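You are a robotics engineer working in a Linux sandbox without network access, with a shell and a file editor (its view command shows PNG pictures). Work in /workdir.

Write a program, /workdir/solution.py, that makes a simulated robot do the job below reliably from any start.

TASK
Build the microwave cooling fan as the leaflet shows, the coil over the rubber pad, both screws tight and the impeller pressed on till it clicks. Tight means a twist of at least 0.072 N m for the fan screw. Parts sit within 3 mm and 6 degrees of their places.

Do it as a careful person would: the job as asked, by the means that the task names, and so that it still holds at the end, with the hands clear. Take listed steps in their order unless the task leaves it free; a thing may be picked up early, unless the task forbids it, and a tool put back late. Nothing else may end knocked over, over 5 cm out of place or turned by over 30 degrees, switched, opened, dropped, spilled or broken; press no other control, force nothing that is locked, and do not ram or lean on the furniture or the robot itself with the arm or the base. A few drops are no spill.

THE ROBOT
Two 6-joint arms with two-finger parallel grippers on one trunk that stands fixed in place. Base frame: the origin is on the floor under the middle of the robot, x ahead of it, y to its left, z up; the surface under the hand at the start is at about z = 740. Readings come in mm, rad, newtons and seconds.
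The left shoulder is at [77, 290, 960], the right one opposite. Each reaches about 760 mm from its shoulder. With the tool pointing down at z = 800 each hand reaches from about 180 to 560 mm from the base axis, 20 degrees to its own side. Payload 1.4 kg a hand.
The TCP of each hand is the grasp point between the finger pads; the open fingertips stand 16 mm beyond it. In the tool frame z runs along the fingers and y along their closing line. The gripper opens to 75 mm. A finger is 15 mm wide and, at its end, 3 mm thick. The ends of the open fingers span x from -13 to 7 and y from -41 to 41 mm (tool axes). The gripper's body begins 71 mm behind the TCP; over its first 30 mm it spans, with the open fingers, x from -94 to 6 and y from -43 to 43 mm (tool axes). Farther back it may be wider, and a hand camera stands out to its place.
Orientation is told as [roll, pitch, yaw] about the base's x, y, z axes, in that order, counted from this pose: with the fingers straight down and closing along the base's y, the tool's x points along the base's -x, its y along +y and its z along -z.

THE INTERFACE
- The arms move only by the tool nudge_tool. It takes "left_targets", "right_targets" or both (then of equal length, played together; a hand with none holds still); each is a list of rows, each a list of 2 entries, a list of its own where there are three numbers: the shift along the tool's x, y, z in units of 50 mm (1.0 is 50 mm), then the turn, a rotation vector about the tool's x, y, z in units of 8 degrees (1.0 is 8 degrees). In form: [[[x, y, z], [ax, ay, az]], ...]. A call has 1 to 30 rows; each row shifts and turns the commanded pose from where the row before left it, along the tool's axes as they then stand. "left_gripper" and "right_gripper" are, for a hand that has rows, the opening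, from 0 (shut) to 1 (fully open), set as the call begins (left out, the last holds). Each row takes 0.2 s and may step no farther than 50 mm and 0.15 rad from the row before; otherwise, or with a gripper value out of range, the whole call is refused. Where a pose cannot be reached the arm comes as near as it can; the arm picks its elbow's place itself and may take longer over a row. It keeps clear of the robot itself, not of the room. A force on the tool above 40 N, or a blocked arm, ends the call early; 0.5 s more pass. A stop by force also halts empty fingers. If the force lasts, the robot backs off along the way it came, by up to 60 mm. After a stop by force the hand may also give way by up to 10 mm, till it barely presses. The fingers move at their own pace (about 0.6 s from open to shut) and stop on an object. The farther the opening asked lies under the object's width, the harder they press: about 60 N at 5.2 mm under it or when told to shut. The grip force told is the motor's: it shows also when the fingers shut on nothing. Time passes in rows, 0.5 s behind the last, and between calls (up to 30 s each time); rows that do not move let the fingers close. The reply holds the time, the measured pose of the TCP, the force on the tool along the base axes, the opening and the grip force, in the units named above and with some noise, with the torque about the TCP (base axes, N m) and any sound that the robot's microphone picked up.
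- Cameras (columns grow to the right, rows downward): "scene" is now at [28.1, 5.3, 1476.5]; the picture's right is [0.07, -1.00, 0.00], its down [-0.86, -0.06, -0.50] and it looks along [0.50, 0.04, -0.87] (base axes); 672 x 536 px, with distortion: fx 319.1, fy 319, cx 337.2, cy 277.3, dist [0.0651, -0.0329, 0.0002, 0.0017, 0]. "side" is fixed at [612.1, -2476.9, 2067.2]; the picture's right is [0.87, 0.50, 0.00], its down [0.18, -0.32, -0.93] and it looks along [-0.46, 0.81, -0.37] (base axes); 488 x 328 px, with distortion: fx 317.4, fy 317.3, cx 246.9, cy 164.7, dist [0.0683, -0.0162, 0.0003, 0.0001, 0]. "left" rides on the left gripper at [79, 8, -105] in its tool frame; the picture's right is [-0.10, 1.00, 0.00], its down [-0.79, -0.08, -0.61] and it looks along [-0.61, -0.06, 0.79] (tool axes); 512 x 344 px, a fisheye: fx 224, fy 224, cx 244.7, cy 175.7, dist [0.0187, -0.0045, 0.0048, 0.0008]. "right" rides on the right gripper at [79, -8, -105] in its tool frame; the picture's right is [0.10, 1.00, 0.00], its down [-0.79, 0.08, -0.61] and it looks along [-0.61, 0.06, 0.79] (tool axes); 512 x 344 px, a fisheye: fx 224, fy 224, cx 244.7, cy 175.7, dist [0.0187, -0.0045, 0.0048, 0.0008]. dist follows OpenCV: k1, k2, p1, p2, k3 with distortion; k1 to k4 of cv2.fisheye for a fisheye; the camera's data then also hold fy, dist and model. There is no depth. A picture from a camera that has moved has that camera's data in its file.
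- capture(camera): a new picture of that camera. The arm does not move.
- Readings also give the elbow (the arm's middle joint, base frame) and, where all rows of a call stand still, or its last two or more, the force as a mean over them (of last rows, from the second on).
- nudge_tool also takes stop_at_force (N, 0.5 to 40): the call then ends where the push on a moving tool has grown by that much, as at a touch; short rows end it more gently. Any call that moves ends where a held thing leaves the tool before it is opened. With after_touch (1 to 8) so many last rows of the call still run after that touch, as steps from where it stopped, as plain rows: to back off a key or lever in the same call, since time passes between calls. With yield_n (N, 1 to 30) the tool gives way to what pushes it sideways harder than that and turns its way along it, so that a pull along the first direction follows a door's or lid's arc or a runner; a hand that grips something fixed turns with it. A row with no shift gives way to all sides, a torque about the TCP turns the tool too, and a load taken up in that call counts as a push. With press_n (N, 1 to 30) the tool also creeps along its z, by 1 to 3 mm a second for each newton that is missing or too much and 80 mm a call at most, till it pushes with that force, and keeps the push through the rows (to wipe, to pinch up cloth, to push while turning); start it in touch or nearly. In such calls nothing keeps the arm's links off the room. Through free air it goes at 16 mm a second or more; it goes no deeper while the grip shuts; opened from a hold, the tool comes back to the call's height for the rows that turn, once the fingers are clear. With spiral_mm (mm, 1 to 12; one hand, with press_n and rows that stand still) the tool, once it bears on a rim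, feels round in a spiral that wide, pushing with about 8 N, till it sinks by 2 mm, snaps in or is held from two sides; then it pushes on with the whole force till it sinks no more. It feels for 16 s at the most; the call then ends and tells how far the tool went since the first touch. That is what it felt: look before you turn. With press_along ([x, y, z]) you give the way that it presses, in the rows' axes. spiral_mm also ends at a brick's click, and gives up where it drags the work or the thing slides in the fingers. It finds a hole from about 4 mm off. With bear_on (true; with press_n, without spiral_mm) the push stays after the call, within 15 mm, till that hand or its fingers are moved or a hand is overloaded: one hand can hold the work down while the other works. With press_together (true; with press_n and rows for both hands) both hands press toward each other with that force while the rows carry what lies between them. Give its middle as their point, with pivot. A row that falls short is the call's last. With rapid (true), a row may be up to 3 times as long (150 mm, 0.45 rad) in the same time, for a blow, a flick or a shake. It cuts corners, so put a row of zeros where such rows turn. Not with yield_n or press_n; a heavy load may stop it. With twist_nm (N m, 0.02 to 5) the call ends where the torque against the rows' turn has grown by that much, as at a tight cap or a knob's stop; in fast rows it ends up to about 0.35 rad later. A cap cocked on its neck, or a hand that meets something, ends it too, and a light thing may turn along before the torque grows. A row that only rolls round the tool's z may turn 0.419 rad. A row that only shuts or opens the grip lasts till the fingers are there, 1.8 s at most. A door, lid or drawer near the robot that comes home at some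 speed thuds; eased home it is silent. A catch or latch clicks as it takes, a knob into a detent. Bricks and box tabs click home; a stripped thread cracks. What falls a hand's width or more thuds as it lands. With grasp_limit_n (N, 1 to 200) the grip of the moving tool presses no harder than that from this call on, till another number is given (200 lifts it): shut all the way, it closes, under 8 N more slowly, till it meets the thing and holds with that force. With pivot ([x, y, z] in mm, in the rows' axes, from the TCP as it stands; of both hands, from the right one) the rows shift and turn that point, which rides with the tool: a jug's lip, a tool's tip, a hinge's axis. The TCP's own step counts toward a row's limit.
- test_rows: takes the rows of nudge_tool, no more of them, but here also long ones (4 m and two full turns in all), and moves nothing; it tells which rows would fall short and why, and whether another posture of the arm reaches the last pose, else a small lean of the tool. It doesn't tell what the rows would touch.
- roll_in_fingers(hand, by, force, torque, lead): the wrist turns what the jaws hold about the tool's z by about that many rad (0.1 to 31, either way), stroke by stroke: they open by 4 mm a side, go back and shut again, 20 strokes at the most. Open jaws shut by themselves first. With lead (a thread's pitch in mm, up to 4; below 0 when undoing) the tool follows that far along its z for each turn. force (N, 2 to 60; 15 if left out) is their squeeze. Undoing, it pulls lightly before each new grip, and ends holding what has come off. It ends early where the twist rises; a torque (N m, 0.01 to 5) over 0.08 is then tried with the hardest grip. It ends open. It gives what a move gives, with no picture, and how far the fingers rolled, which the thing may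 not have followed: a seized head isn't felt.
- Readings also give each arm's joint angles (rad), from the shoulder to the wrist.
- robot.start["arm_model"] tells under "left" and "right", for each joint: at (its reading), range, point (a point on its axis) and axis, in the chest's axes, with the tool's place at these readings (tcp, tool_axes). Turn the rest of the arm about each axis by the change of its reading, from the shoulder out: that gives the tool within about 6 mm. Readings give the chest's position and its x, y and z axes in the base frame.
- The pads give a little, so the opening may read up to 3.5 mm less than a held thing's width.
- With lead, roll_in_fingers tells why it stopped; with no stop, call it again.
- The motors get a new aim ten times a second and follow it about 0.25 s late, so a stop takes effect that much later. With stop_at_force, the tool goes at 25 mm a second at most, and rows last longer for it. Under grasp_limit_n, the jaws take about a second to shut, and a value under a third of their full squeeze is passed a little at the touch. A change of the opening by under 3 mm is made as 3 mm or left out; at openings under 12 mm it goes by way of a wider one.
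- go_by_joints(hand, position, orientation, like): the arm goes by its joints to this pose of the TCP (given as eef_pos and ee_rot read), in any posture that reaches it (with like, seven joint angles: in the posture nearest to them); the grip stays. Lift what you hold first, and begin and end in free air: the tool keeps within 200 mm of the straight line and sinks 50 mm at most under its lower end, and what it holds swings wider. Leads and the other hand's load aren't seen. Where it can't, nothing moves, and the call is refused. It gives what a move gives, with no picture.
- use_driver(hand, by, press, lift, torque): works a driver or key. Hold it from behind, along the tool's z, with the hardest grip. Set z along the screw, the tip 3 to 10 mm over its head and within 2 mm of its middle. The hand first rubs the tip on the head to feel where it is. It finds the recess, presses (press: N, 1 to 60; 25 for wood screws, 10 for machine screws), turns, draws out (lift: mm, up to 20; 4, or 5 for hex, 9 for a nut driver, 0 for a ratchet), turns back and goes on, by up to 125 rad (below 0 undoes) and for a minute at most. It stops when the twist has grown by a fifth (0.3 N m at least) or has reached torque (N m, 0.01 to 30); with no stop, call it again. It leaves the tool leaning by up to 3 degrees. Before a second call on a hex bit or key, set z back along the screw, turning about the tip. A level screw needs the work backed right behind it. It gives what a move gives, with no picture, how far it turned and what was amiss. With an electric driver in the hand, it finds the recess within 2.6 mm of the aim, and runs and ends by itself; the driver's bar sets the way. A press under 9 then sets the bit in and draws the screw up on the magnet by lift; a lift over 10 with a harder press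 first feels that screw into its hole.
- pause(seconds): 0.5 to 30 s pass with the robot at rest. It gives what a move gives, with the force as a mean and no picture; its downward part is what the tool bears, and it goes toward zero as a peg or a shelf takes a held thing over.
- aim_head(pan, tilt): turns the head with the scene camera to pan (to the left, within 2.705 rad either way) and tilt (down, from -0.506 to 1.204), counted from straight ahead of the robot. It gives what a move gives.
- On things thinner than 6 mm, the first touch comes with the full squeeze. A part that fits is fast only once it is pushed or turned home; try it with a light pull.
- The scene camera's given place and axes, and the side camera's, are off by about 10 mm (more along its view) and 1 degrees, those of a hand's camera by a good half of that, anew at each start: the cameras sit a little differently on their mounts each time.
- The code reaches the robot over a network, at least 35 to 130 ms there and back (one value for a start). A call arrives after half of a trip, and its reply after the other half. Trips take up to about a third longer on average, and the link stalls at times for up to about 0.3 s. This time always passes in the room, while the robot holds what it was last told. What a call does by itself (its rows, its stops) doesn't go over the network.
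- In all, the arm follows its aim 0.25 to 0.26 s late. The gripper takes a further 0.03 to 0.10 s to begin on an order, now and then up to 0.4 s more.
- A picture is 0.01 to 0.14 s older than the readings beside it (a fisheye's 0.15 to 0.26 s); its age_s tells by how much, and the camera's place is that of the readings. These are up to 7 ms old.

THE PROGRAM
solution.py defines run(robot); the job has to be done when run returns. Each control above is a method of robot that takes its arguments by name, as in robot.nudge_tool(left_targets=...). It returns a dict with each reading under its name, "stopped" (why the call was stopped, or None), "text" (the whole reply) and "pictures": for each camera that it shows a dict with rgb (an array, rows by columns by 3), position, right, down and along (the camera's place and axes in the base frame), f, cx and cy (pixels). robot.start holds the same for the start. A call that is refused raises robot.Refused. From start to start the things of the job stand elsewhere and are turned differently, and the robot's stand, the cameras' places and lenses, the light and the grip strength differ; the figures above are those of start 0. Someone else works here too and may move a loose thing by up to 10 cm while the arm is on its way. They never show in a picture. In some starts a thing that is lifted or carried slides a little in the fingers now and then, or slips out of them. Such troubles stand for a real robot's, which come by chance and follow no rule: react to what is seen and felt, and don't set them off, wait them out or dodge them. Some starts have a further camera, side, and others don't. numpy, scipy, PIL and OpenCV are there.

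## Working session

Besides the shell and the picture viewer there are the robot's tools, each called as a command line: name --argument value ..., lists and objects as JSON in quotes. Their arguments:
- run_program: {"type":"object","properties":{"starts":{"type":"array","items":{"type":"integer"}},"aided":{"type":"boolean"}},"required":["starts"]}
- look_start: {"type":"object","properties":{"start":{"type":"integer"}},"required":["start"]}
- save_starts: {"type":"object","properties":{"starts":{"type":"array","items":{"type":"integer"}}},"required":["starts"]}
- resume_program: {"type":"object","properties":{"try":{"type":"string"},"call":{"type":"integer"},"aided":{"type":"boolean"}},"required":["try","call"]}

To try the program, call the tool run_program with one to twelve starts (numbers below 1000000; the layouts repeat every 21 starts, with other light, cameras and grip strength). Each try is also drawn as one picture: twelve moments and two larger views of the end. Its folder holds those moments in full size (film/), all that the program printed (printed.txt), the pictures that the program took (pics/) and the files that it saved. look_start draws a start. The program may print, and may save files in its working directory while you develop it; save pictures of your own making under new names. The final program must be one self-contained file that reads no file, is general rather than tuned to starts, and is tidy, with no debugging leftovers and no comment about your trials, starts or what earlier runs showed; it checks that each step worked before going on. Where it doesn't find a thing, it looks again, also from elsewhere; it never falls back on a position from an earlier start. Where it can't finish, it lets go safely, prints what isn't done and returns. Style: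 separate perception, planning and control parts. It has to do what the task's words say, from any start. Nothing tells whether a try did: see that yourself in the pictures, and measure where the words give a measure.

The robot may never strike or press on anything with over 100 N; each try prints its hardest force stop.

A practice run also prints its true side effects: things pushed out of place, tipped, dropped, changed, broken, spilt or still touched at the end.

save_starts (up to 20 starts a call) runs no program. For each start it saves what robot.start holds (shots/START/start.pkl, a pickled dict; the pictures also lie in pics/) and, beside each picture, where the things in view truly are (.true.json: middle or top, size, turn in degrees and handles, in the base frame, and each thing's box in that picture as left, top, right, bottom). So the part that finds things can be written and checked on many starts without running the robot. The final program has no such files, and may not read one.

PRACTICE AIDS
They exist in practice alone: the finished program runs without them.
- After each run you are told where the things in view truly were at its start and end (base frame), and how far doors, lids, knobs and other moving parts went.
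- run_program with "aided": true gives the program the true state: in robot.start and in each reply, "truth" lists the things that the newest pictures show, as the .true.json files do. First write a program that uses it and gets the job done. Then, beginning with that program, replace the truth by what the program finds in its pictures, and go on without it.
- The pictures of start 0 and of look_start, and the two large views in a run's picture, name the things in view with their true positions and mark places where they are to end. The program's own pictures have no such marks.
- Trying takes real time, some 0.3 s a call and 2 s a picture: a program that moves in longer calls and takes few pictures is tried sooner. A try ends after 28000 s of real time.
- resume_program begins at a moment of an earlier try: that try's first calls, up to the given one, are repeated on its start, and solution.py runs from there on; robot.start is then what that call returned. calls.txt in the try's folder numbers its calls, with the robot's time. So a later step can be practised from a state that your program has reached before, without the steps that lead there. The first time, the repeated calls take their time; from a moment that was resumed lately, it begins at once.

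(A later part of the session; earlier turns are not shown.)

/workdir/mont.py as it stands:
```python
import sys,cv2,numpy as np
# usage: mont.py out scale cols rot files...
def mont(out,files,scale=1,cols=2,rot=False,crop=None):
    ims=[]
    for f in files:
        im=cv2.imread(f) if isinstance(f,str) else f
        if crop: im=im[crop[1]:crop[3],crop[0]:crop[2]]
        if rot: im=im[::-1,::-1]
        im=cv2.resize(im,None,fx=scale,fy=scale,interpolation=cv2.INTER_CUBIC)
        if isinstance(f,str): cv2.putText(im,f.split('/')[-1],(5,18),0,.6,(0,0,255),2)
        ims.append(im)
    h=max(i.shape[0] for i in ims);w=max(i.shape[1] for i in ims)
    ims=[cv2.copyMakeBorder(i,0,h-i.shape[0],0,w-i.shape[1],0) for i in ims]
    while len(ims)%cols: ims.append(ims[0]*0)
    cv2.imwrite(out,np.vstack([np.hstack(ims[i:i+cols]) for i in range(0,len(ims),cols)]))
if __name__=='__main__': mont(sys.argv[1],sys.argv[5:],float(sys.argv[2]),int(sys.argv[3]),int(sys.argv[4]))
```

```bash
cd /workdir && cat dev/sl.sh dev/st.py dev/m.py dev/load.py dev/rec.py dev/r5.py dev/r4.py
```

```text
#!/bin/bash
# sl.sh RUN FROM TO [grep -v pattern]: log between two patterns
awk -v a="$2" -v b="$3" '$0~a{p=1} p{print} p&&b!=""&&$0~b{exit}' runs/$1/say.txt | grep -v "${4:-^  ~}" | sed 's/  */ /g' | cut -c1-${W:-140}
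import sys,re,glob
for f in sorted(glob.glob(f'/workdir/runs/{sys.argv[1]}*/say.txt')):
    out=[]; last=''
    for l in open(f):
        n=lambda s:[float(x) for x in re.findall(r'-?\d+\.?\d*',s)]
        if ' PLAN ' in l and 'PLAN drag' not in l:
            m=re.search(r'PLAN (.*?) (left|right) (relay)?.*tilt (\S+) (\S+) J6 (\S+)',l); out.append('\n %s %s %s%s t%s/%s j%s:'%(l.split()[0],m[1][:6],m[2][0],' RELAY' if m[3] else '',m[4],m[5],m[6]))
        elif 'contact above' in l: out.append('c%.1f'%n(l)[-1])
        elif 'trim miss' in l: v=n(l); out.append('| m%.1f d%.1f'%(v[1],v[2])); last='dip' if v[2]<3.5 else ''
        elif 'rub depth' in l: out.append('r%.1f'%n(l)[1])
        elif 'look: off' in l and last=='dip': out.append('L%.1f'%-n(l)[3]); last=''
        elif '] seat' in l: out.append('s%.1f'%n(l)[3])
        elif 'TROUBLE' in l: out.append('!'+l.strip().replace('TROUBLE the','')[:44])
    print(f.split('/')[3],*out)
import sys,glob,cv2
sys.path.insert(0,'/workdir')
from mont import mont
# m.py COLS SCALE start:call[-call][/tag] ... (run from env R)
import os,pickle
R=os.environ.get('R','024'); ims=[]
for a in sys.argv[3:]:
    s,c=a.split(':'); c=[int(x) for x in c.split('-')]
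    for f in sorted(glob.glob(f'/workdir/runs/{R}_start{s}/seen/*.jpg')):
        if c[0]<=int(os.path.basename(f)[:4])<=c[-1]: ims.append(cv2.imread(f))
mont('/workdir/v/a.png',ims,float(sys.argv[2]),int(sys.argv[1]))
import runpy,sys
exec(open('/workdir/solution.py').read())
if 'Recorder' not in globals(): exec(open('/workdir/dev/rec.py').read())
exec(open('/workdir/dev/tools.py').read())
def rundir(run): return f'/workdir/runs/{run}' if _os.path.isdir(f'/workdir/runs/{run}') else glob.glob(f'/workdir/runs/{run}*')[0]
def runlog(run): return pickle.load(open(rundir(run)+'/log.pkl','rb'))
def ck(run,name): return restore(None,rundir(run)+f'/ck_{name}.pkl')

import pickle as _pickle, zlib as _zlib, os as _os, time as _time
np.set_printoptions(precision=2,suppress=True,linewidth=170)
class Recorder:
    def __init__(s,robot): s._r=robot; s.start=robot.start; s.Refused=robot.Refused; s.log=[]; s.first=0; s.truth=robot.start.get('truth'); s.all=[]; s.note()
    def note(s):
        for t in s.truth or []:
            s.all=[o for o in s.all if o['name']!=t['name'] or norm(np.array(o['centre'])-t['centre'])>6]+[t]
    def __getattr__(s,name):
        def call(**k):
            r=getattr(s._r,name)(**k); s.log.append((name,k,{a:b for a,b in r.items() if a not in('pictures',)}))
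            extra=[l for l in r['text'].split('\n') if l and 'joints allow' not in l and not l.startswith(('left_','right_','chest','head','t:','truth','The truth'))]
            if extra and name!='capture': say('    >>',now(),name,' | '.join(extra)[:330])
            if r.get('truth'): s.truth=r['truth']; s.note()
            return r
        return call
    def save(s): _pickle.dump((s.start,s.log),open('log.pkl','wb'))
def true_things(truth,name):
    truth=truth['things'] if isinstance(truth,dict) else truth
    return [planar(*t['centre'][:2],np.radians(t['yaw'])) for t in truth if t['name']==name]
_out=[]
def say(*a):
    if not _out: _out.append(open('say.txt','w'))
    print(*a,file=_out[0],flush=True)
PARTS={p.name:p for p in list(globals().values()) if isinstance(p,Part)}
class _P(_pickle.Pickler):
    def persistent_id(s,o):
        if isinstance(o,Recorder): return 'robot'
        if isinstance(o,type) and globals().get(o.__name__) is o and o.__module__==Recorder.__module__: return o.__name__
        if 'PARTS' in globals() and isinstance(o,Part): return 'part:'+o.name
        if isinstance(o,np.ndarray) and o.dtype==np.uint8 and o.ndim==3 and o.size>3e5:
            h='%08x%08x'%(_zlib.crc32(o.tobytes()),_zlib.adler32(o.tobytes())); p=f'/workdir/store/{h}.npy'
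            if not _os.path.exists(p): np.save(p,o)
            return 'rgb:'+h
    def reducer_override(s,o):
        if type(o).__module__==Recorder.__module__ and not isinstance(o,type) and hasattr(o,'__dict__') and not callable(o):
            return _copyreg._reconstructor,(type(o),object,None),{k:v for k,v in vars(o).items() if k not in('tones','clear','skin','ball','reply','heard')}|({'heard':''} if hasattr(o,'heard') else {})
        return NotImplemented
import copyreg as _copyreg
def checkpoint(robot,name,state):
    _P(open(f'ck_{name}.pkl','wb')).dump(state); say('CHECKPOINT',name,'call',robot.first+len(robot.log),'t',max([r.get('t',0) for _,_,r in robot.log[-9:]]+[0]),'cpu %.0f'%_time.process_time())
def restore(robot,path):
    class U(_pickle.Unpickler):
        def persistent_load(s,i): return robot if i=='robot' else np.load(f'/workdir/store/{i[4:]}.npy') if i.startswith('rgb:') else PARTS[i[5:]] if i.startswith('part:') else globals()[i]
    return U(open(path,'rb')).load()

import os as _os
def claim():
    for i in range(99):
        try: _os.mkdir(f'/workdir/claims/{i}'); return i
        except FileExistsError: pass

DBG=[]; SEEN=[]; ROBOT=[]
def now(): return '[%d]'%(ROBOT[0].first+len(ROBOT[0].log)) if ROBOT else ''
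def seen(tag,sight,fit,before,*more):
    if not ROBOT: return
    d=fit.frame[:3,3]-before[:3,3]; r=rotation_vector(fit.frame[:3,:3]@before[:3,:3].T)
    say('  ~',now(),tag,'q%.2f n%d'%(fit.quality,fit.count),'d',d.round(1),(r*1e3).round().astype(int),*more)
    im=draw([(sight,fit.frame)],size=300,pad=14); cv2.putText(im,now()+tag,(2,12),0,.42,(0,0,255),1); _os.makedirs('seen',exist_ok=True); SEEN.append(tag); n='seen/%04d_%03d'%(ROBOT[0].first+len(ROBOT[0].log),len(SEEN)); cv2.imwrite(n+'.jpg',im); _P(open(n+'.pkl','wb')).dump((tag,sight,fit,before))
def draw(items,scale=4,pad=12,size=None,gamma=.7,flip=True):
    """items: (sight, frame)"""
    pts=[s.edges(M)[1:] for s,M in items]; rgb=items[0][0].picture.rgb
    A=np.vstack([p for p,_ in pts]+[np.empty((0,2))])
    if not len(A): A=np.array([[0,0],[512,344]])
    lo=np.maximum(A.min(0)-pad,0).astype(int); hi=np.minimum(A.max(0)+pad,[512,344]).astype(int)
    if size: scale=size/(hi-lo).max()
    im=cv2.resize((255*(rgb[lo[1]:hi[1],lo[0]:hi[0],::-1]/255.)**gamma).astype(np.uint8),None,fx=scale,fy=scale,interpolation=cv2.INTER_CUBIC)
    for (px,n),col in zip(pts,[(0,255,0),(255,0,255),(255,255,0),(0,0,255)]*9):
        for p,m in zip((px-lo+.5)*scale-.5,n):
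            t=np.array([m[1],-m[0]])*1.5; cv2.line(im,tuple(np.rint((p-t)*8).astype(int)),tuple(np.rint((p+t)*8).astype(int)),col,1,cv2.LINE_AA,3)
    return np.ascontiguousarray(im[::-1,::-1]) if flip else im

NAMES={'rubber grommet':GROMMET,'brass spacer':SPACER,'thrust collar':COLLAR,'flat bearing bridge':FLAT_BRIDGE,'blue bearing bridge':BLUE_BRIDGE,'fan rotor':ROTOR,'fan stator':STATOR,'fan impeller':IMPELLER,'fan screw':SCREW,'fan base':BASE}
def report(robot,reach=75):
    """true poses, in the base's frame, of what is near the base"""
    B=[t for t in robot.truth or [] if t['name']=='fan base']
    if not B: return say('   truth: no base in view')
    F=inverse(planar(*B[0]['centre'][:2],np.radians(B[0]['yaw']))); out=[]
    for t in robot.truth:
        p=apply(F,t['centre'])
        if norm(p[:2])<reach and t is not B[0]: out.append('%s(%.0f %.0f %.0f y%d t%d)'%(t['name'].split()[-1],*p,(t['yaw']-B[0]['yaw']+180)%360-180,t['tilt']))
    say('   truth: base',B[0]['centre'],B[0]['yaw'],B[0]['tilt'],*out)
def screws(robot,z=790): return ' '.join('(z%d y%d t%d)'%(t['centre'][2]-740,t['yaw'],t['tilt']) for t in robot.truth or [] if t['name']=='fan screw' and t['centre'][2]>z)
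SQUEEZES=[14,20,20]
import resource as _resource, traceback as _tb
_run, _persist, _survey = run, persist, survey
def survey(crew):
    CREW.append(crew); _survey(crew); checkpoint(ROBOT[0],'0',crew); say('missing',[p.name for p in Bench.SEARCH_ORDER if crew.bench.missing(p)])
def persist(crew, step, *a):
    _persist(crew, step, *a); report(ROBOT[0]); checkpoint(ROBOT[0],str(LEAFLET.index(a[0])+1)+'t'*(step is tighten) if a else 'g',crew)
CREW=[]
def run(robot):
    robot=Recorder(robot); ROBOT.append(robot)
    try: _run(robot)
    except Exception: say('CRASH',_tb.format_exc()); print('CRASH')
    finally:
        say('END rss %d MB'%(_resource.getrusage(0).ru_maxrss/1024)); report(robot); robot.save()
        if CREW: checkpoint(robot,'end',CREW[0])
def run(robot):
    robot=Recorder(robot); ROBOT.append(robot); robot.first=269
    crew=restore(robot,'/workdir/runs/021_start1/ck_end.pkl')
    try:
        s=Screwing(crew,crew.bench.built[-1]); arm=s.arm
        for a in crew.arms: a.reply=robot.start
        arm.release(18); arm.rise(42)
        s.come_round(); s.touch_bridge(); s.look()
        for size,press in ((0.1,6),(0.1,6),(0.2,6),(0.2,0),(0.4,6),(0.4,6)):
            path=s.path(); 
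            s.arm.sweep(path[path[:, 5] < arm.joints[5] - 0.04][::-1][:6], SCREW_OPENING)
            if press: arm.dip(SCREW_PAD, apply(arm.tool, SCREW_PAD)[2] + s.foot[2] - Hand.lowest(arm.tool, arm.opening), 8.0)
            say('low %.1f'%(Hand.lowest(arm.tool,arm.opening)-s.foot[2]))
            arm.grip(0,grasp_limit_n=200)
            r0=arm.joints[5]; rolls=r0+np.arange(0,5.1)*size
            fine=wrist_path(arm,arm.joints,apply(arm.tool,SCREW_PAD),rolls); way=np.sign(fine[-1]-fine[0])
            say('SIZE',size,press,arm.opening,arm.squeeze,'low %.1f'%(Hand.lowest(arm.tool,arm.opening)-s.foot[2]))
            for q in fine[1:(6 if size<.15 else 4 if size<.3 else 3)]:
                c=q+arm.slack.lead(q,way+SHOULDER*bool(press))+arm._lowering(press/2)
                try: arm.command([c],rapid=True)
                except Failed as e: say('  stop',arm.opening,screws(robot)); break
                w=fine[-1]-fine[0]
                say(now(),'cmd %.3f got %.3f'%(q[5]-r0,arm.joints[5]-r0),'tw %.3f'%((Slack.STIFFNESS*(q-arm.joints)*w)[3:].sum()/w[5]),'M',arm.reply[arm.side+'_moment'][2],'pad',(apply(arm.tool,SCREW_PAD)-s.foot).round(1),'%.1f %.0fN'%(arm.opening,arm.squeeze),screws(robot))
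            arm.ease(); arm.release(SCREW_OPENING)
            s.touch_bridge()
        arm.release(18); arm.rise(42); s.look()
    except Failed as e: say('FAILED',e); report(robot)
    finally: checkpoint(robot,'end',crew); robot.save()
```

```bash
cd /workdir && for r in 219 213 215; do echo == $r; python dev/st.py 024_start$r | cut -c1-170 | grep -n "" | sed -n 1,60p | grep -i -A6 "blue" | head -14; done
```

```text
== 219
12: [335] blue b l t0.20/0.20 j0.9: c0.6 | m0.8 d-1.6 r-1.8 L-2.3 | m1.3 d0.1 r-0.1 L-0.9 | m0.9 d0.8 r0.8 L-0.8 | m0.6 d-0.1 r-0.4 L-0.9 | m0.8 d0.8 r0.5 L-0.7 | m0.6 d1.0 
13: [418] blue b r t0.40/0.40 j-1.0: c0.9 | m0.2 d-2.2 r-2.3 L-1.9 | m0.6 d-0.8 r-1.1 L-0.9 | m0.5 d9.9 s2.9 s-0.7 
14: [462] screw l RELAY t0.50/0.50 j1.1: c0.5 
15: [479] screw l t0.60/0.78 j1.4: c1.8 c0.2 | m0.3 d0.3 r0.2 L0.4 | m0.4 d0.7 r0.8 L0.0 | m0.2 d0.6 r0.7 L-0.0 | m0.4 d0.6 r1.1 L-0.2 | m0.3 d1.0 r8.4 L7.4 
16: [543] screw r RELAY t0.70/0.70 j-1.0: 
17: [546] screw r RELAY t0.70/0.70 j-0.5: c1.9 c0.4 
18: [567] screw r t0.60/0.78 j-1.4: c1.6 | m0.3 d6.8 ![760]  fingers have missed the screw's head ![846]  fingers have missed the screw's head ![982]  screw is tight before 
19: [1012] collar l t0.10/0.10 j-1.8: c1.5 | m2.5 d-1.5 r-1.4 L-2.5 | m16.6 d16.3 | m15.3 d15.0 | m11.8 d12.5 | m10.1 d14.2 | m3.9 d-1.8 r15.5 L15.8 | m4.6 d11.9 ![1116]  co
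== 213
14: [403] blue b l t0.40/0.40 j1.2: c1.5 | m0.3 d-0.7 r-1.2 L-2.4 | m0.8 d11.4 | m0.9 d12.2 | m0.1 d0.7 r0.8 L-1.0 | m0.2 d13.3 | m0.4 d13.0 | m0.4 d11.8 s2.4 s-1.0 
15: [476] screw r t0.60/0.78 j1.3: c3.4 ![487]  right arm does not reach there 
16: [495] screw r t0.60/0.78 j1.3: c3.3 | m0.3 d3.3 L3.3 
17: [517] screw r RELAY t0.40/0.40 j-1.8: 
18: [519] screw r RELAY t0.50/0.50 j-1.9: c2.9 c-0.1 
19: [541] screw r t0.60/0.78 j-1.0: c3.3 | m0.5 d6.4 ![601]  fingers have missed the screw's head ![635]  fingers have missed the screw's head ![680]  fingers have missed th
== 215
15: [391] blue b r t0.10/0.10 j-1.8: c4.7 c4.3 c4.5 | m1.4 d12.4 | m0.7 d12.3 s2.4 s2.5 s2.6 s2.8 
16: [456] screw l RELAY t0.10/0.10 j-1.7: 
17: [459] screw l RELAY t0.00/0.00 j-1.7: ![461]  screw is not where it was 
18: [468] screw r RELAY t0.00/0.00 j-1.7: c5.6 c2.6 
19: [492] screw r t0.60/0.78 j-0.9: c4.0 | m1.0 d2.0 L2.7 
20: [519] screw r RELAY t0.20/0.20 j-0.2: 
21: [521] screw r t0.60/0.78 j1.8: c4.7 c4.6 c4.3 ![541]  fingers do not come down round the sc 
```

```bash
cd /workdir && W=165 dev/sl.sh 024_start219 "PLAN blue" "PLAN screw" "wrist\|land\|zzz" | sed -n 1,75p
```

```text
[335] PLAN blue bridge left cost 0.6 [301.93 160.51 746.81] tilt 0.20 0.20 J6 0.9 grip 18
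 ~ [338] resight blue bridge q0.77 n163 d [ 2.3 -2.4 -0.1] [ 1 -1 6] colour 0.64
 ~ [340] resight blue bridge q0.69 n190 d [ 0.2 -0.8 -0.1] [ 3 1 -3] colour 0.61
 [343] contact above 0.6
 ~ [343] resight blue bridge q0.70 n190 d [-1. -1.9 -1.3] [-4 3 -3] colour 0.56
 [343] in hand error [-0.29 -0.73 1.45]
 [344] closed 17.2 60.1 N [ 0.77 -0. 18.74]
 [345] lifted 17.2 60.2 N 
 ~ [347] held blue bridge q0.68 n142 d [-0.2 -0. -0.3] [-1 -5 -6] [ 0.61 -0.04 18.48]
 ~ [347] base q0.76 n174 d [ 0.9 -1.3 -0.5] [8 4 0]
 ~ [347] built rotor q0.66 n54 d [-0. -0. 0.] [-29 -3 0] colour 0.76
 [347] look: off entry [ 3.45 3.72 27.72] turn [ 18. -23. 9.] open 17.2 
 ~ [349] held blue bridge q0.65 n141 d [-0.1 0. -0.1] [-1 6 -4] [ 0.53 -0.04 18.43]
 ~ [349] base q0.77 n152 d [-0.3 -0.3 -0.3] [2 8 0]
 ~ [349] built rotor q0.31 n14 d [ 0. -0. 0.] [ 35 -24 1] colour 0.52
 [349] look: off entry [3.07 0.4 6.09] turn [15. 6. 6.] open 17.2 
 [353] trim miss 0.79 dip depth -1.6 [ 1.89 -0.3 1.68]
 [354] rub depth -1.8 [3.58 2.04 1.88]
 ~ [355] held blue bridge q0.67 n142 d [-0. 0.1 0.1] [-1 -3 -2] [ 0.53 0.02 18.57]
 ~ [355] base q0.79 n151 d [-1.1 -1. -0.8] [ 7 11 -2]
 ~ [355] built rotor q0.14 n7 d [-0. 0. -0.] [-33 26 -1] colour 0.43
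 [355] look: off entry [2.21 3.06 2.26] turn [20. 11. 27.] open 17.2 
 ~ [358] held blue bridge q0.65 n142 d [ 0. 0. -0.2] [ -2 -16 -1] [-0.65 -0.06 20.11]
 ~ [358] base q0.77 n153 d [ 0.1 -0.1 -0.1] [ 3 6 -2]
 ~ [358] built rotor q0.26 n4 d [-0. -0. 0.] [-32 26 -1] colour 0.44
 [358] look: off entry [ 0.55 -1.64 2.34] turn [ 3. -13. 1.] open 17.2 
 [362] trim miss 1.32 dip depth 0.1 [-0.64 0.33 0.01]
 [363] rub depth -0.1 [2.08 3.67 0.24]
 ~ [364] held blue bridge q0.67 n142 d [ 0.1 0. -0. ] [ 0 3 -1] [-0.55 -0.06 20.06]
 ~ [364] base q0.75 n164 d [ 0.9 -0.6 -0.8] [2 2 3]
 ~ [364] built rotor q0.15 n4 d [ 0. -0. 0.] [-30 28 -1] colour 0.40
 [364] look: off entry [1.38 3.15 0.95] turn [ 15. -8. -49.] open 17.2 
 ~ [367] held blue bridge q0.64 n142 d [ 0. 0. -0.1] [ 1 -5 3] [-1. -0.06 20.68]
 ~ [367] base q0.82 n152 d [-0.2 0.9 0.2] [7 6 1]
 ~ [367] built rotor q0.19 n2 d [ 0. -0. 0.] [-29 27 -1] colour 0.42
 [367] look: off entry [ 0.25 -1.21 1.5 ] turn [ 5. -13. -2.] open 17.2 
 [371] trim miss 0.94 dip depth 0.8 [-0.06 0.05 -0.69]
 [372] rub depth 0.8 [ 1.58 1.22 -0.68]
 ~ [373] held blue bridge q0.67 n142 d [ 0.1 -0. -0.2] [-1 0 0] [-0.88 -0.08 20.46]
 ~ [373] base q0.77 n152 d [-1.3 0.2 -1. ] [ 1 11 -1]
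 ~ [373] built rotor q0.13 n5 d [ 0. 0. -0.] [-33 27 -1] colour 0.40
 [373] look: off entry [2.23 1.96 0.75] turn [ 24. -4. -36.] open 17.2 
 ~ [376] held blue bridge q0.66 n142 d [ 0.1 0. -0.4] [-1 3 -1] [-1.19 -0.11 20.61]
 ~ [376] base q0.78 n152 d [ 1. -0.2 -0.5] [ 4 5 -1]
 ~ [376] built rotor q0.64 n9 d [-0. 0. -0.] [-32 4 0] colour 0.42
 [376] look: off entry [ 1.13 -3.38 4.8 ] turn [-0. 7. -1.] open 17.2 
 [380] trim miss 0.56 dip depth -0.1 [0.49 0.45 0.36]
 [381] rub depth -0.4 [4.37 2.56 0.62]
 ~ [382] held blue bridge q0.62 n142 d [0.1 0.1 0.2] [ 0 -12 1] [-1.07 -0.04 20.77]
 ~ [382] base q0.79 n153 d [ 0.2 -0.9 -0.9] [ 6 6 -1]
 ~ [382] built rotor q0.12 n4 d [ 0. -0. 0.] [-31 27 -2] colour 0.37
 [382] look: off entry [3.1 2.39 0.87] turn [23. -5. 8.] open 17.2 
 ~ [385] held blue bridge q0.62 n143 d [ 0. 0. -0.1] [ 1 -2 2] [-1.4 -0.04 21.18]
 ~ [385] base q0.79 n153 d [-0.6 1.1 -0.3] [1 3 2]
 ~ [385] built rotor q0.08 n6 d [ 0. -0. 0.] [-32 27 -2] colour 0.43
 [385] look: off entry [ 2.61 -0.69 3.71] turn [ 5. 2. -6.] open 17.2 
 [389] trim miss 0.81 dip depth 0.8 [-1.15 -1.92 -0.57]
 [390] rub depth 0.5 [ 2.28 1.03 -0.19]
 ~ [391] held blue bridge q0.64 n142 d [ 0.1 -0. -0.1] [0 1 1] [-1.32 -0.04 21.09]
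 ~ [391] base q0.75 n152 d [ 0.8 0.5 -1.2] [4 9 1]
 ~ [391] built rotor q0.00 n0 d [0. 0. 0.] [-33 27 -2] colour 0.33
 [391] look: off entry [ 2.19 -0.37 0.74] turn [21. 9. -8.] open 17.2 
 ~ [394] held blue bridge q0.60 n141 d [ 0. -0. -0.1] [ 0 -4 0] [-1.57 -0.08 21.4 ]
 ~ [394] base q0.79 n150 d [-0.9 -0.9 -0.2] [ 7 6 -3]
 ~ [394] built rotor q0.00 n0 d [0. 0. 0.] [-33 27 -2] colour 0.30
 [394] look: off entry [-2.1 -0.63 3.48] turn [ 0. -3. -3.] open 17.2 
 [398] trim miss 0.62 dip depth 1.0 [ 0.24 0.49 -0.73]
 [399] rub depth 1.1 [ 2.28 2.45 -0.86]
 ~ [400] held blue bridge q0.62 n141 d [ 0.1 -0. -0.2] [-1 3 -2] [-1.51 -0.09 21.25]
 ~ [400] base q0.78 n151 d [ 0.8 -0.1 -1.3] [3 7 0]
 ~ [400] built rotor q0.09 n2 d [ 0. -0. 0.] [-32 27 -2] colour 0.35
 [400] look: off entry [2.45 1.55 0.43] turn [10. -8. 15.] open 17.2 
 ~ [403] held blue bridge q0.62 n142 d [0. 0.1 0. ] [ 0 -3 3] [-1.6 -0.04 21.42]
 ~ [403] base q0.77 n152 d [-0.4 0.7 -0. ] [3 6 0]
 ~ [403] built rotor q0.00 n0 d [-0. -0. -0.] [-33 27 -2] colour 0.36
```

```bash
cd /workdir && rm -f v/a.png && python dev/m.py 6 0.8 219:347-349 219:376 219:403 && W=165 dev/sl.sh 024_start219 "^.418. PLAN blue" "PLAN screw" "wrist\|land\|zzz\|resight" | sed -n 1,45p
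```

```text
[418] PLAN blue bridge right cost 0.8 [320.89 0.03 746. ] tilt 0.40 0.40 J6 -1.0 grip 18
 [426] contact above 0.9
 [426] in hand error [ 0.89 -0.28 0.23]
 [427] closed 17.2 60.1 N [ 3.67 -0. 18.8 ]
 [428] lifted 17.2 59.8 N 
 ~ [430] held blue bridge q0.69 n132 d [ 0. -0.1 0. ] [-1 2 -3] [ 3.69 -0.1 18.84]
 ~ [430] base q0.72 n129 d [-1.2 3.8 -0.3] [-8 6 -2]
 ~ [430] built rotor q0.72 n59 d [ 0. -0. -0.] [ 18 -13 1] colour 0.71
 [430] look: off entry [ 3.04 5.43 27.75] turn [23. 17. 4.] open 17.2 
 ~ [432] held blue bridge q0.68 n132 d [ 0. -0. -0.] [1 1 0] [ 3.71 -0.15 18.8 ]
 ~ [432] base q0.73 n123 d [ 1.3 -0.3 -0.4] [-4 3 -2]
 ~ [432] built rotor q0.48 n36 d [0. 0. 0.] [12 19 -1] colour 0.61
 [432] look: off entry [ 0.39 -0.66 2.43] turn [ 1. -2. 2.] open 17.2 
 [435] trim miss 0.25 dip depth -2.2 [-0.56 0.72 2.34]
 [436] rub depth -2.3 [-0.43 1.39 2.48]
 ~ [437] held blue bridge q0.64 n132 d [0.1 0. 0. ] [ 0 -3 -1] [ 3.77 -0.14 18.85]
 ~ [437] base q0.77 n122 d [-0.2 0.6 0.1] [-7 7 -1]
 ~ [437] built rotor q0.33 n35 d [-0. -0. -0.] [-13 28 -2] colour 0.60
 [437] look: off entry [0.48 1.11 1.95] turn [11. 4. -0.] open 17.2 
 ~ [440] held blue bridge q0.67 n131 d [-0. 0. -0.3] [ 1 -7 1] [ 2.67 -0.1 20.39]
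 ~ [440] base q0.78 n121 d [-0. -1.1 -0.1] [-8 2 -1]
 ~ [440] built rotor q0.50 n42 d [-0. 0. 0.] [28 10 -1] colour 0.63
 [440] look: off entry [-1.77 0.88 5.93] turn [ 4. 11. -1.] open 17.2 
 [444] trim miss 0.60 dip depth -0.8 [-0.13 -0.73 1.02]
 [445] rub depth -1.1 [ 3.03 -0.16 1.31]
 ~ [446] held blue bridge q0.68 n132 d [ 0. 0. -0.] [ 1 -1 1] [ 2.71 -0.06 20.39]
 ~ [446] base q0.76 n131 d [-1. 1.8 0.3] [-4 -2 5]
 ~ [446] built rotor q0.64 n24 d [ 0. -0. -0.] [17 34 -2] colour 0.57
 [446] look: off entry [ 2.95 -1.62 0.86] turn [-13. -11. -10.] open 17.2 
 ~ [449] held blue bridge q0.67 n130 d [ 0.1 0.1 -0.1] [ 1 -5 0] [ 2.33 0.03 21.06]
 ~ [449] base q0.79 n125 d [ 1.1 -2.1 -0.2] [-8 3 -5]
 ~ [449] built rotor q0.69 n38 d [-0. -0. -0.] [ 19 -19 1] colour 0.63
 [449] look: off entry [-2.83 -0.93 3.56] turn [ 8. 10. 9.] open 17.2 
 [453] trim miss 0.51 dip depth 9.9 [ 1.57 -1.68 -9.86]
 ~ [454] held blue bridge q0.68 n131 d [ 0. 0. -0.1] [ 0 -1 -1] [ 2.36 0.08 21.01]
 ~ [454] base q0.76 n145 d [0.5 0.1 0.1] [-4 3 0]
 ~ [454] built rotor q0.00 n0 d [ 0. -0. -0.] [-33 27 -1] colour 0.36
 [454] look: off entry [ 1.29 -2.2 -10.12] turn [ -9. -22. -8.] open 17.2 
 [455] seat [-2. -0.39 2.85] [-3.8, -2.3, 3.0]
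 [457] seat [-2.85 0.68 -0.67] [-1.5, -2.2, 7.4]
 ~ [458] held blue bridge q0.58 n131 d [ 0. -0. 0.1] [ 0 -4 -1] [ 2.37 0.06 21.11]
 ~ [458] base q0.81 n128 d [0.4 0.3 0.6] [-3 -3 -1]
 ~ [458] built rotor q0.62 n44 d [ 0. -0. -0.] [-23 1 0] colour 0.26
 [458] look: off entry [ 1.39 0. -31.69] turn [-8. 11. 8.] open 17.2 
 ~ [462] base q0.78 n97 d [-1.3 0.4 -0.1] [-6 -6 0]
```

View /workdir/v/a.png

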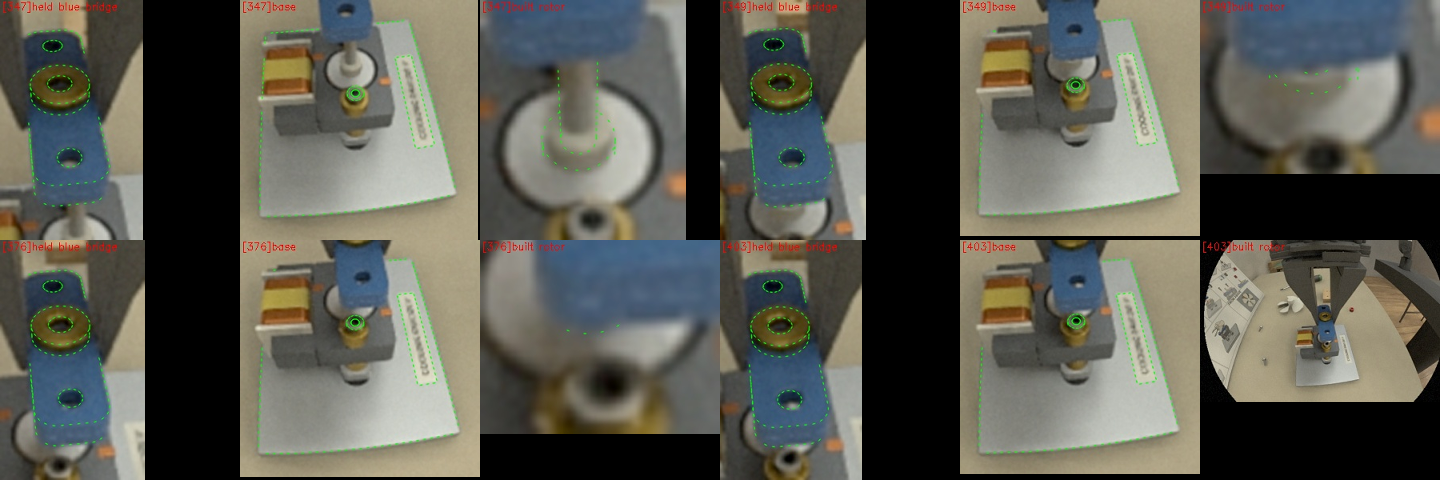

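```bash
cd /workdir && for r in 210 211 213 215 219; do echo == $r; grep -h "truth: base" runs/024_start$r/say.txt | grep -o "rotor([^)]*)" | tr '\n' ' '; echo; done; python - <<'E'
import pickle
s,l=pickle.load(open('/workdir/runs/024_start219/log.pkl','rb'))
for i,(n,k,r) in enumerate(l):
    if n=='capture' and 330<i<460:
        t=[t for t in r.get('truth',[]) if t['name'] in('fan rotor',)]
        b=[t for t in r.get('truth',[]) if t['name'] in('fan base',)]
        if t and b: print(i+1,t[0]['centre'],t[0].get('tilt'),t[0].get('size'),b[0]['centre'],b[0]['yaw'])
print(t,b)
E
```

```text
== 210
rotor(0 -2 59 y-73 t0) rotor(0 -2 58 y-73 t0) rotor(0 -2 58 y-73 t0) rotor(0 -2 58 y-73 t0) rotor(0 -2 58 y-74 t0) rotor(0 -2 58 y-74 t0) rotor(0 -2 58 y-74 t0) rotor(0 -2 58 y-74 t0) rotor(0 -2 58 y-74 t0) rotor(0 -2 58 y-74 t0) rotor(0 -2 58 y-74 t0) rotor(0 -2 58 y-74 t0) rotor(0 -2 58 y-74 t0) rotor(0 -2 58 y-74 t0) 
== 211
rotor(0 -3 59 y114 t0) rotor(0 -3 59 y114 t0) rotor(0 -3 58 y114 t0) rotor(0 -3 58 y114 t0) rotor(0 -3 58 y114 t0) rotor(0 -3 58 y113 t0) rotor(0 -3 58 y113 t0) rotor(0 -3 58 y113 t0) rotor(0 -3 58 y113 t0) rotor(0 -3 58 y113 t0) rotor(0 -3 58 y113 t0) rotor(0 -3 59 y114 t0) rotor(0 -3 59 y114 t0) rotor(0 -3 59 y114 t0) rotor(0 -3 59 y114 t0) rotor(0 -3 59 y114 t0) rotor(0 -3 59 y114 t0) rotor(0 -3 59 y114 t0) rotor(0 -3 58 y114 t0) rotor(0 -3 59 y114 t0) rotor(0 -3 59 y114 t0) rotor(0 -3 59 y114 t0) rotor(0 -3 58 y114 t0) rotor(0 -3 59 y114 t0) 
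== 213
rotor(-0 -2 59 y48 t0) rotor(-0 -2 58 y48 t0) rotor(-0 -2 58 y48 t0) rotor(-0 -2 58 y48 t0) rotor(-0 -2 58 y49 t0) rotor(-0 -2 58 y49 t0) rotor(-0 -2 58 y49 t0) rotor(-0 -2 58 y49 t0) rotor(-0 -2 58 y49 t0) rotor(0 -2 59 y49 t1) rotor(-0 -2 58 y67 t0) rotor(-0 -2 58 y67 t0) rotor(-0 -2 58 y67 t0) rotor(-0 -2 58 y81 t0) rotor(-0 -2 58 y81 t0) 
== 215
rotor(-0 -1 59 y165 t0) rotor(-0 -1 58 y165 t0) rotor(-0 -1 58 y165 t0) rotor(-0 -1 58 y165 t0) rotor(-0 -3 58 y165 t0) rotor(-0 -3 58 y165 t0) rotor(-0 -3 58 y165 t0) rotor(-0 -3 58 y165 t0) rotor(-0 -3 58 y165 t0) rotor(-0 -3 58 y165 t0) rotor(-0 -3 58 y165 t0) rotor(-0 -3 58 y165 t0) rotor(-0 -3 58 y165 t0) rotor(-0 -3 58 y165 t0) 
== 219
rotor(-0 -3 59 y40 t0) rotor(-0 -3 58 y40 t0) rotor(-0 -3 58 y40 t0) rotor(-0 -3 58 y40 t0) rotor(-0 -3 58 y39 t0) rotor(-0 -3 58 y40 t0) rotor(-0 -3 58 y40 t0) rotor(-0 -3 58 y40 t0) rotor(-0 -2 58 y40 t0) rotor(-0 -2 59 y40 t0) rotor(-0 -2 59 y40 t0) rotor(-0 -2 59 y41 t0) rotor(-0 -2 59 y41 t0) rotor(-0 -2 59 y40 t1) rotor(-0 -2 59 y43 t1) rotor(-0 -2 59 y43 t1) rotor(-0 -2 59 y43 t1) rotor(-0 -2 59 y43 t1) rotor(-0 -2 59 y43 t1) rotor(-0 -2 59 y43 t1) 
335 [456.0, 21.0, 798.0] 0 [27.0, 27.0, 82.0] [459.0, 21.0, 776.0] -86.0
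338 [456.0, 21.0, 798.0] 0 [27.0, 27.0, 82.0] [459.0, 21.0, 776.0] -86.0
340 [456.0, 21.0, 798.0] 0 [27.0, 27.0, 82.0] [459.0, 21.0, 776.0] -86.0
343 [456.0, 21.0, 798.0] 0 [27.0, 27.0, 82.0] [459.0, 21.0, 776.0] -86.0
347 [456.0, 21.0, 798.0] 0 [27.0, 27.0, 82.0] [459.0, 21.0, 776.0] -86.0
349 [456.0, 21.0, 798.0] 0 [27.0, 27.0, 82.0] [459.0, 21.0, 776.0] -86.0
355 [457.0, 21.0, 799.0] 2 [27.0, 27.0, 82.0] [459.0, 21.0, 776.0] -86.0
358 [456.0, 21.0, 798.0] 0 [27.0, 27.0, 82.0] [459.0, 21.0, 776.0] -86.0
364 [457.0, 20.0, 799.0] 3 [27.0, 27.0, 82.0] [459.0, 21.0, 776.0] -86.0
367 [456.0, 21.0, 798.0] 0 [27.0, 27.0, 82.0] [459.0, 21.0, 776.0] -86.0
373 [456.0, 21.0, 799.0] 2 [27.0, 27.0, 82.0] [459.0, 21.0, 776.0] -86.0
376 [456.0, 21.0, 798.0] 0 [27.0, 27.0, 82.0] [459.0, 21.0, 776.0] -86.0
382 [457.0, 20.0, 799.0] 3 [27.0, 27.0, 82.0] [459.0, 21.0, 776.0] -86.0
385 [456.0, 21.0, 798.0] 0 [27.0, 27.0, 82.0] [459.0, 21.0, 776.0] -86.0
391 [457.0, 20.0, 799.0] 4 [27.0, 27.0, 82.0] [459.0, 21.0, 776.0] -86.0
394 [456.0, 21.0, 798.0] 0 [27.0, 27.0, 82.0] [459.0, 21.0, 776.0] -86.0
400 [457.0, 21.0, 799.0] 2 [27.0, 27.0, 82.0] [459.0, 21.0, 776.0] -86.0
403 [456.0, 21.0, 798.0] 0 [27.0, 27.0, 82.0] [459.0, 21.0, 776.0] -86.0
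409 [457.0, 20.0, 799.0] 3 [27.0, 27.0, 82.0] [459.0, 21.0, 776.0] -86.0
414 [456.0, 21.0, 798.0] 0 [27.0, 27.0, 82.0] [459.0, 21.0, 776.0] -86.0
421 [456.0, 21.0, 798.0] 0 [27.0, 27.0, 82.0] [459.0, 21.0, 776.0] -86.0
423 [456.0, 21.0, 798.0] 0 [27.0, 27.0, 82.0] [459.0, 21.0, 776.0] -86.0
426 [456.0, 21.0, 798.0] 0 [27.0, 27.0, 82.0] [459.0, 21.0, 776.0] -86.0
430 [456.0, 21.0, 798.0] 0 [27.0, 27.0, 82.0] [459.0, 21.0, 776.0] -86.0
432 [456.0, 21.0, 798.0] 0 [27.0, 27.0, 82.0] [459.0, 21.0, 776.0] -86.0
437 [456.0, 21.0, 799.0] 1 [27.0, 27.0, 82.0] [459.0, 21.0, 776.0] -86.0
440 [456.0, 21.0, 798.0] 0 [27.0, 27.0, 82.0] [459.0, 21.0, 776.0] -86.0
446 [457.0, 19.0, 799.0] 4 [27.0, 27.0, 82.0] [459.0, 21.0, 776.0] -86.0
449 [456.0, 21.0, 798.0] 0 [27.0, 27.0, 82.0] [459.0, 21.0, 776.0] -86.0
454 [455.0, 20.0, 799.0] 2 [27.0, 27.0, 82.0] [459.0, 21.0, 776.0] -86.0
458 [456.0, 21.0, 799.0] 1 [27.0, 27.0, 82.0] [459.0, 21.0, 776.0] -86.0
[{'name': 'fan rotor', 'centre': [456.0, 21.0, 799.0], 'size': [27.0, 27.0, 82.0], 'yaw': -46.0, 'tilt': 1, 'foot_top_z': [758.0, 839.0]}] [{'name': 'fan base', 'centre': [459.0, 21.0, 776.0], 'size': [140.0, 115.0, 72.0], 'yaw': -86.0, 'tilt': 0, 'foot_top_z': [740.0, 812.0]}]
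```

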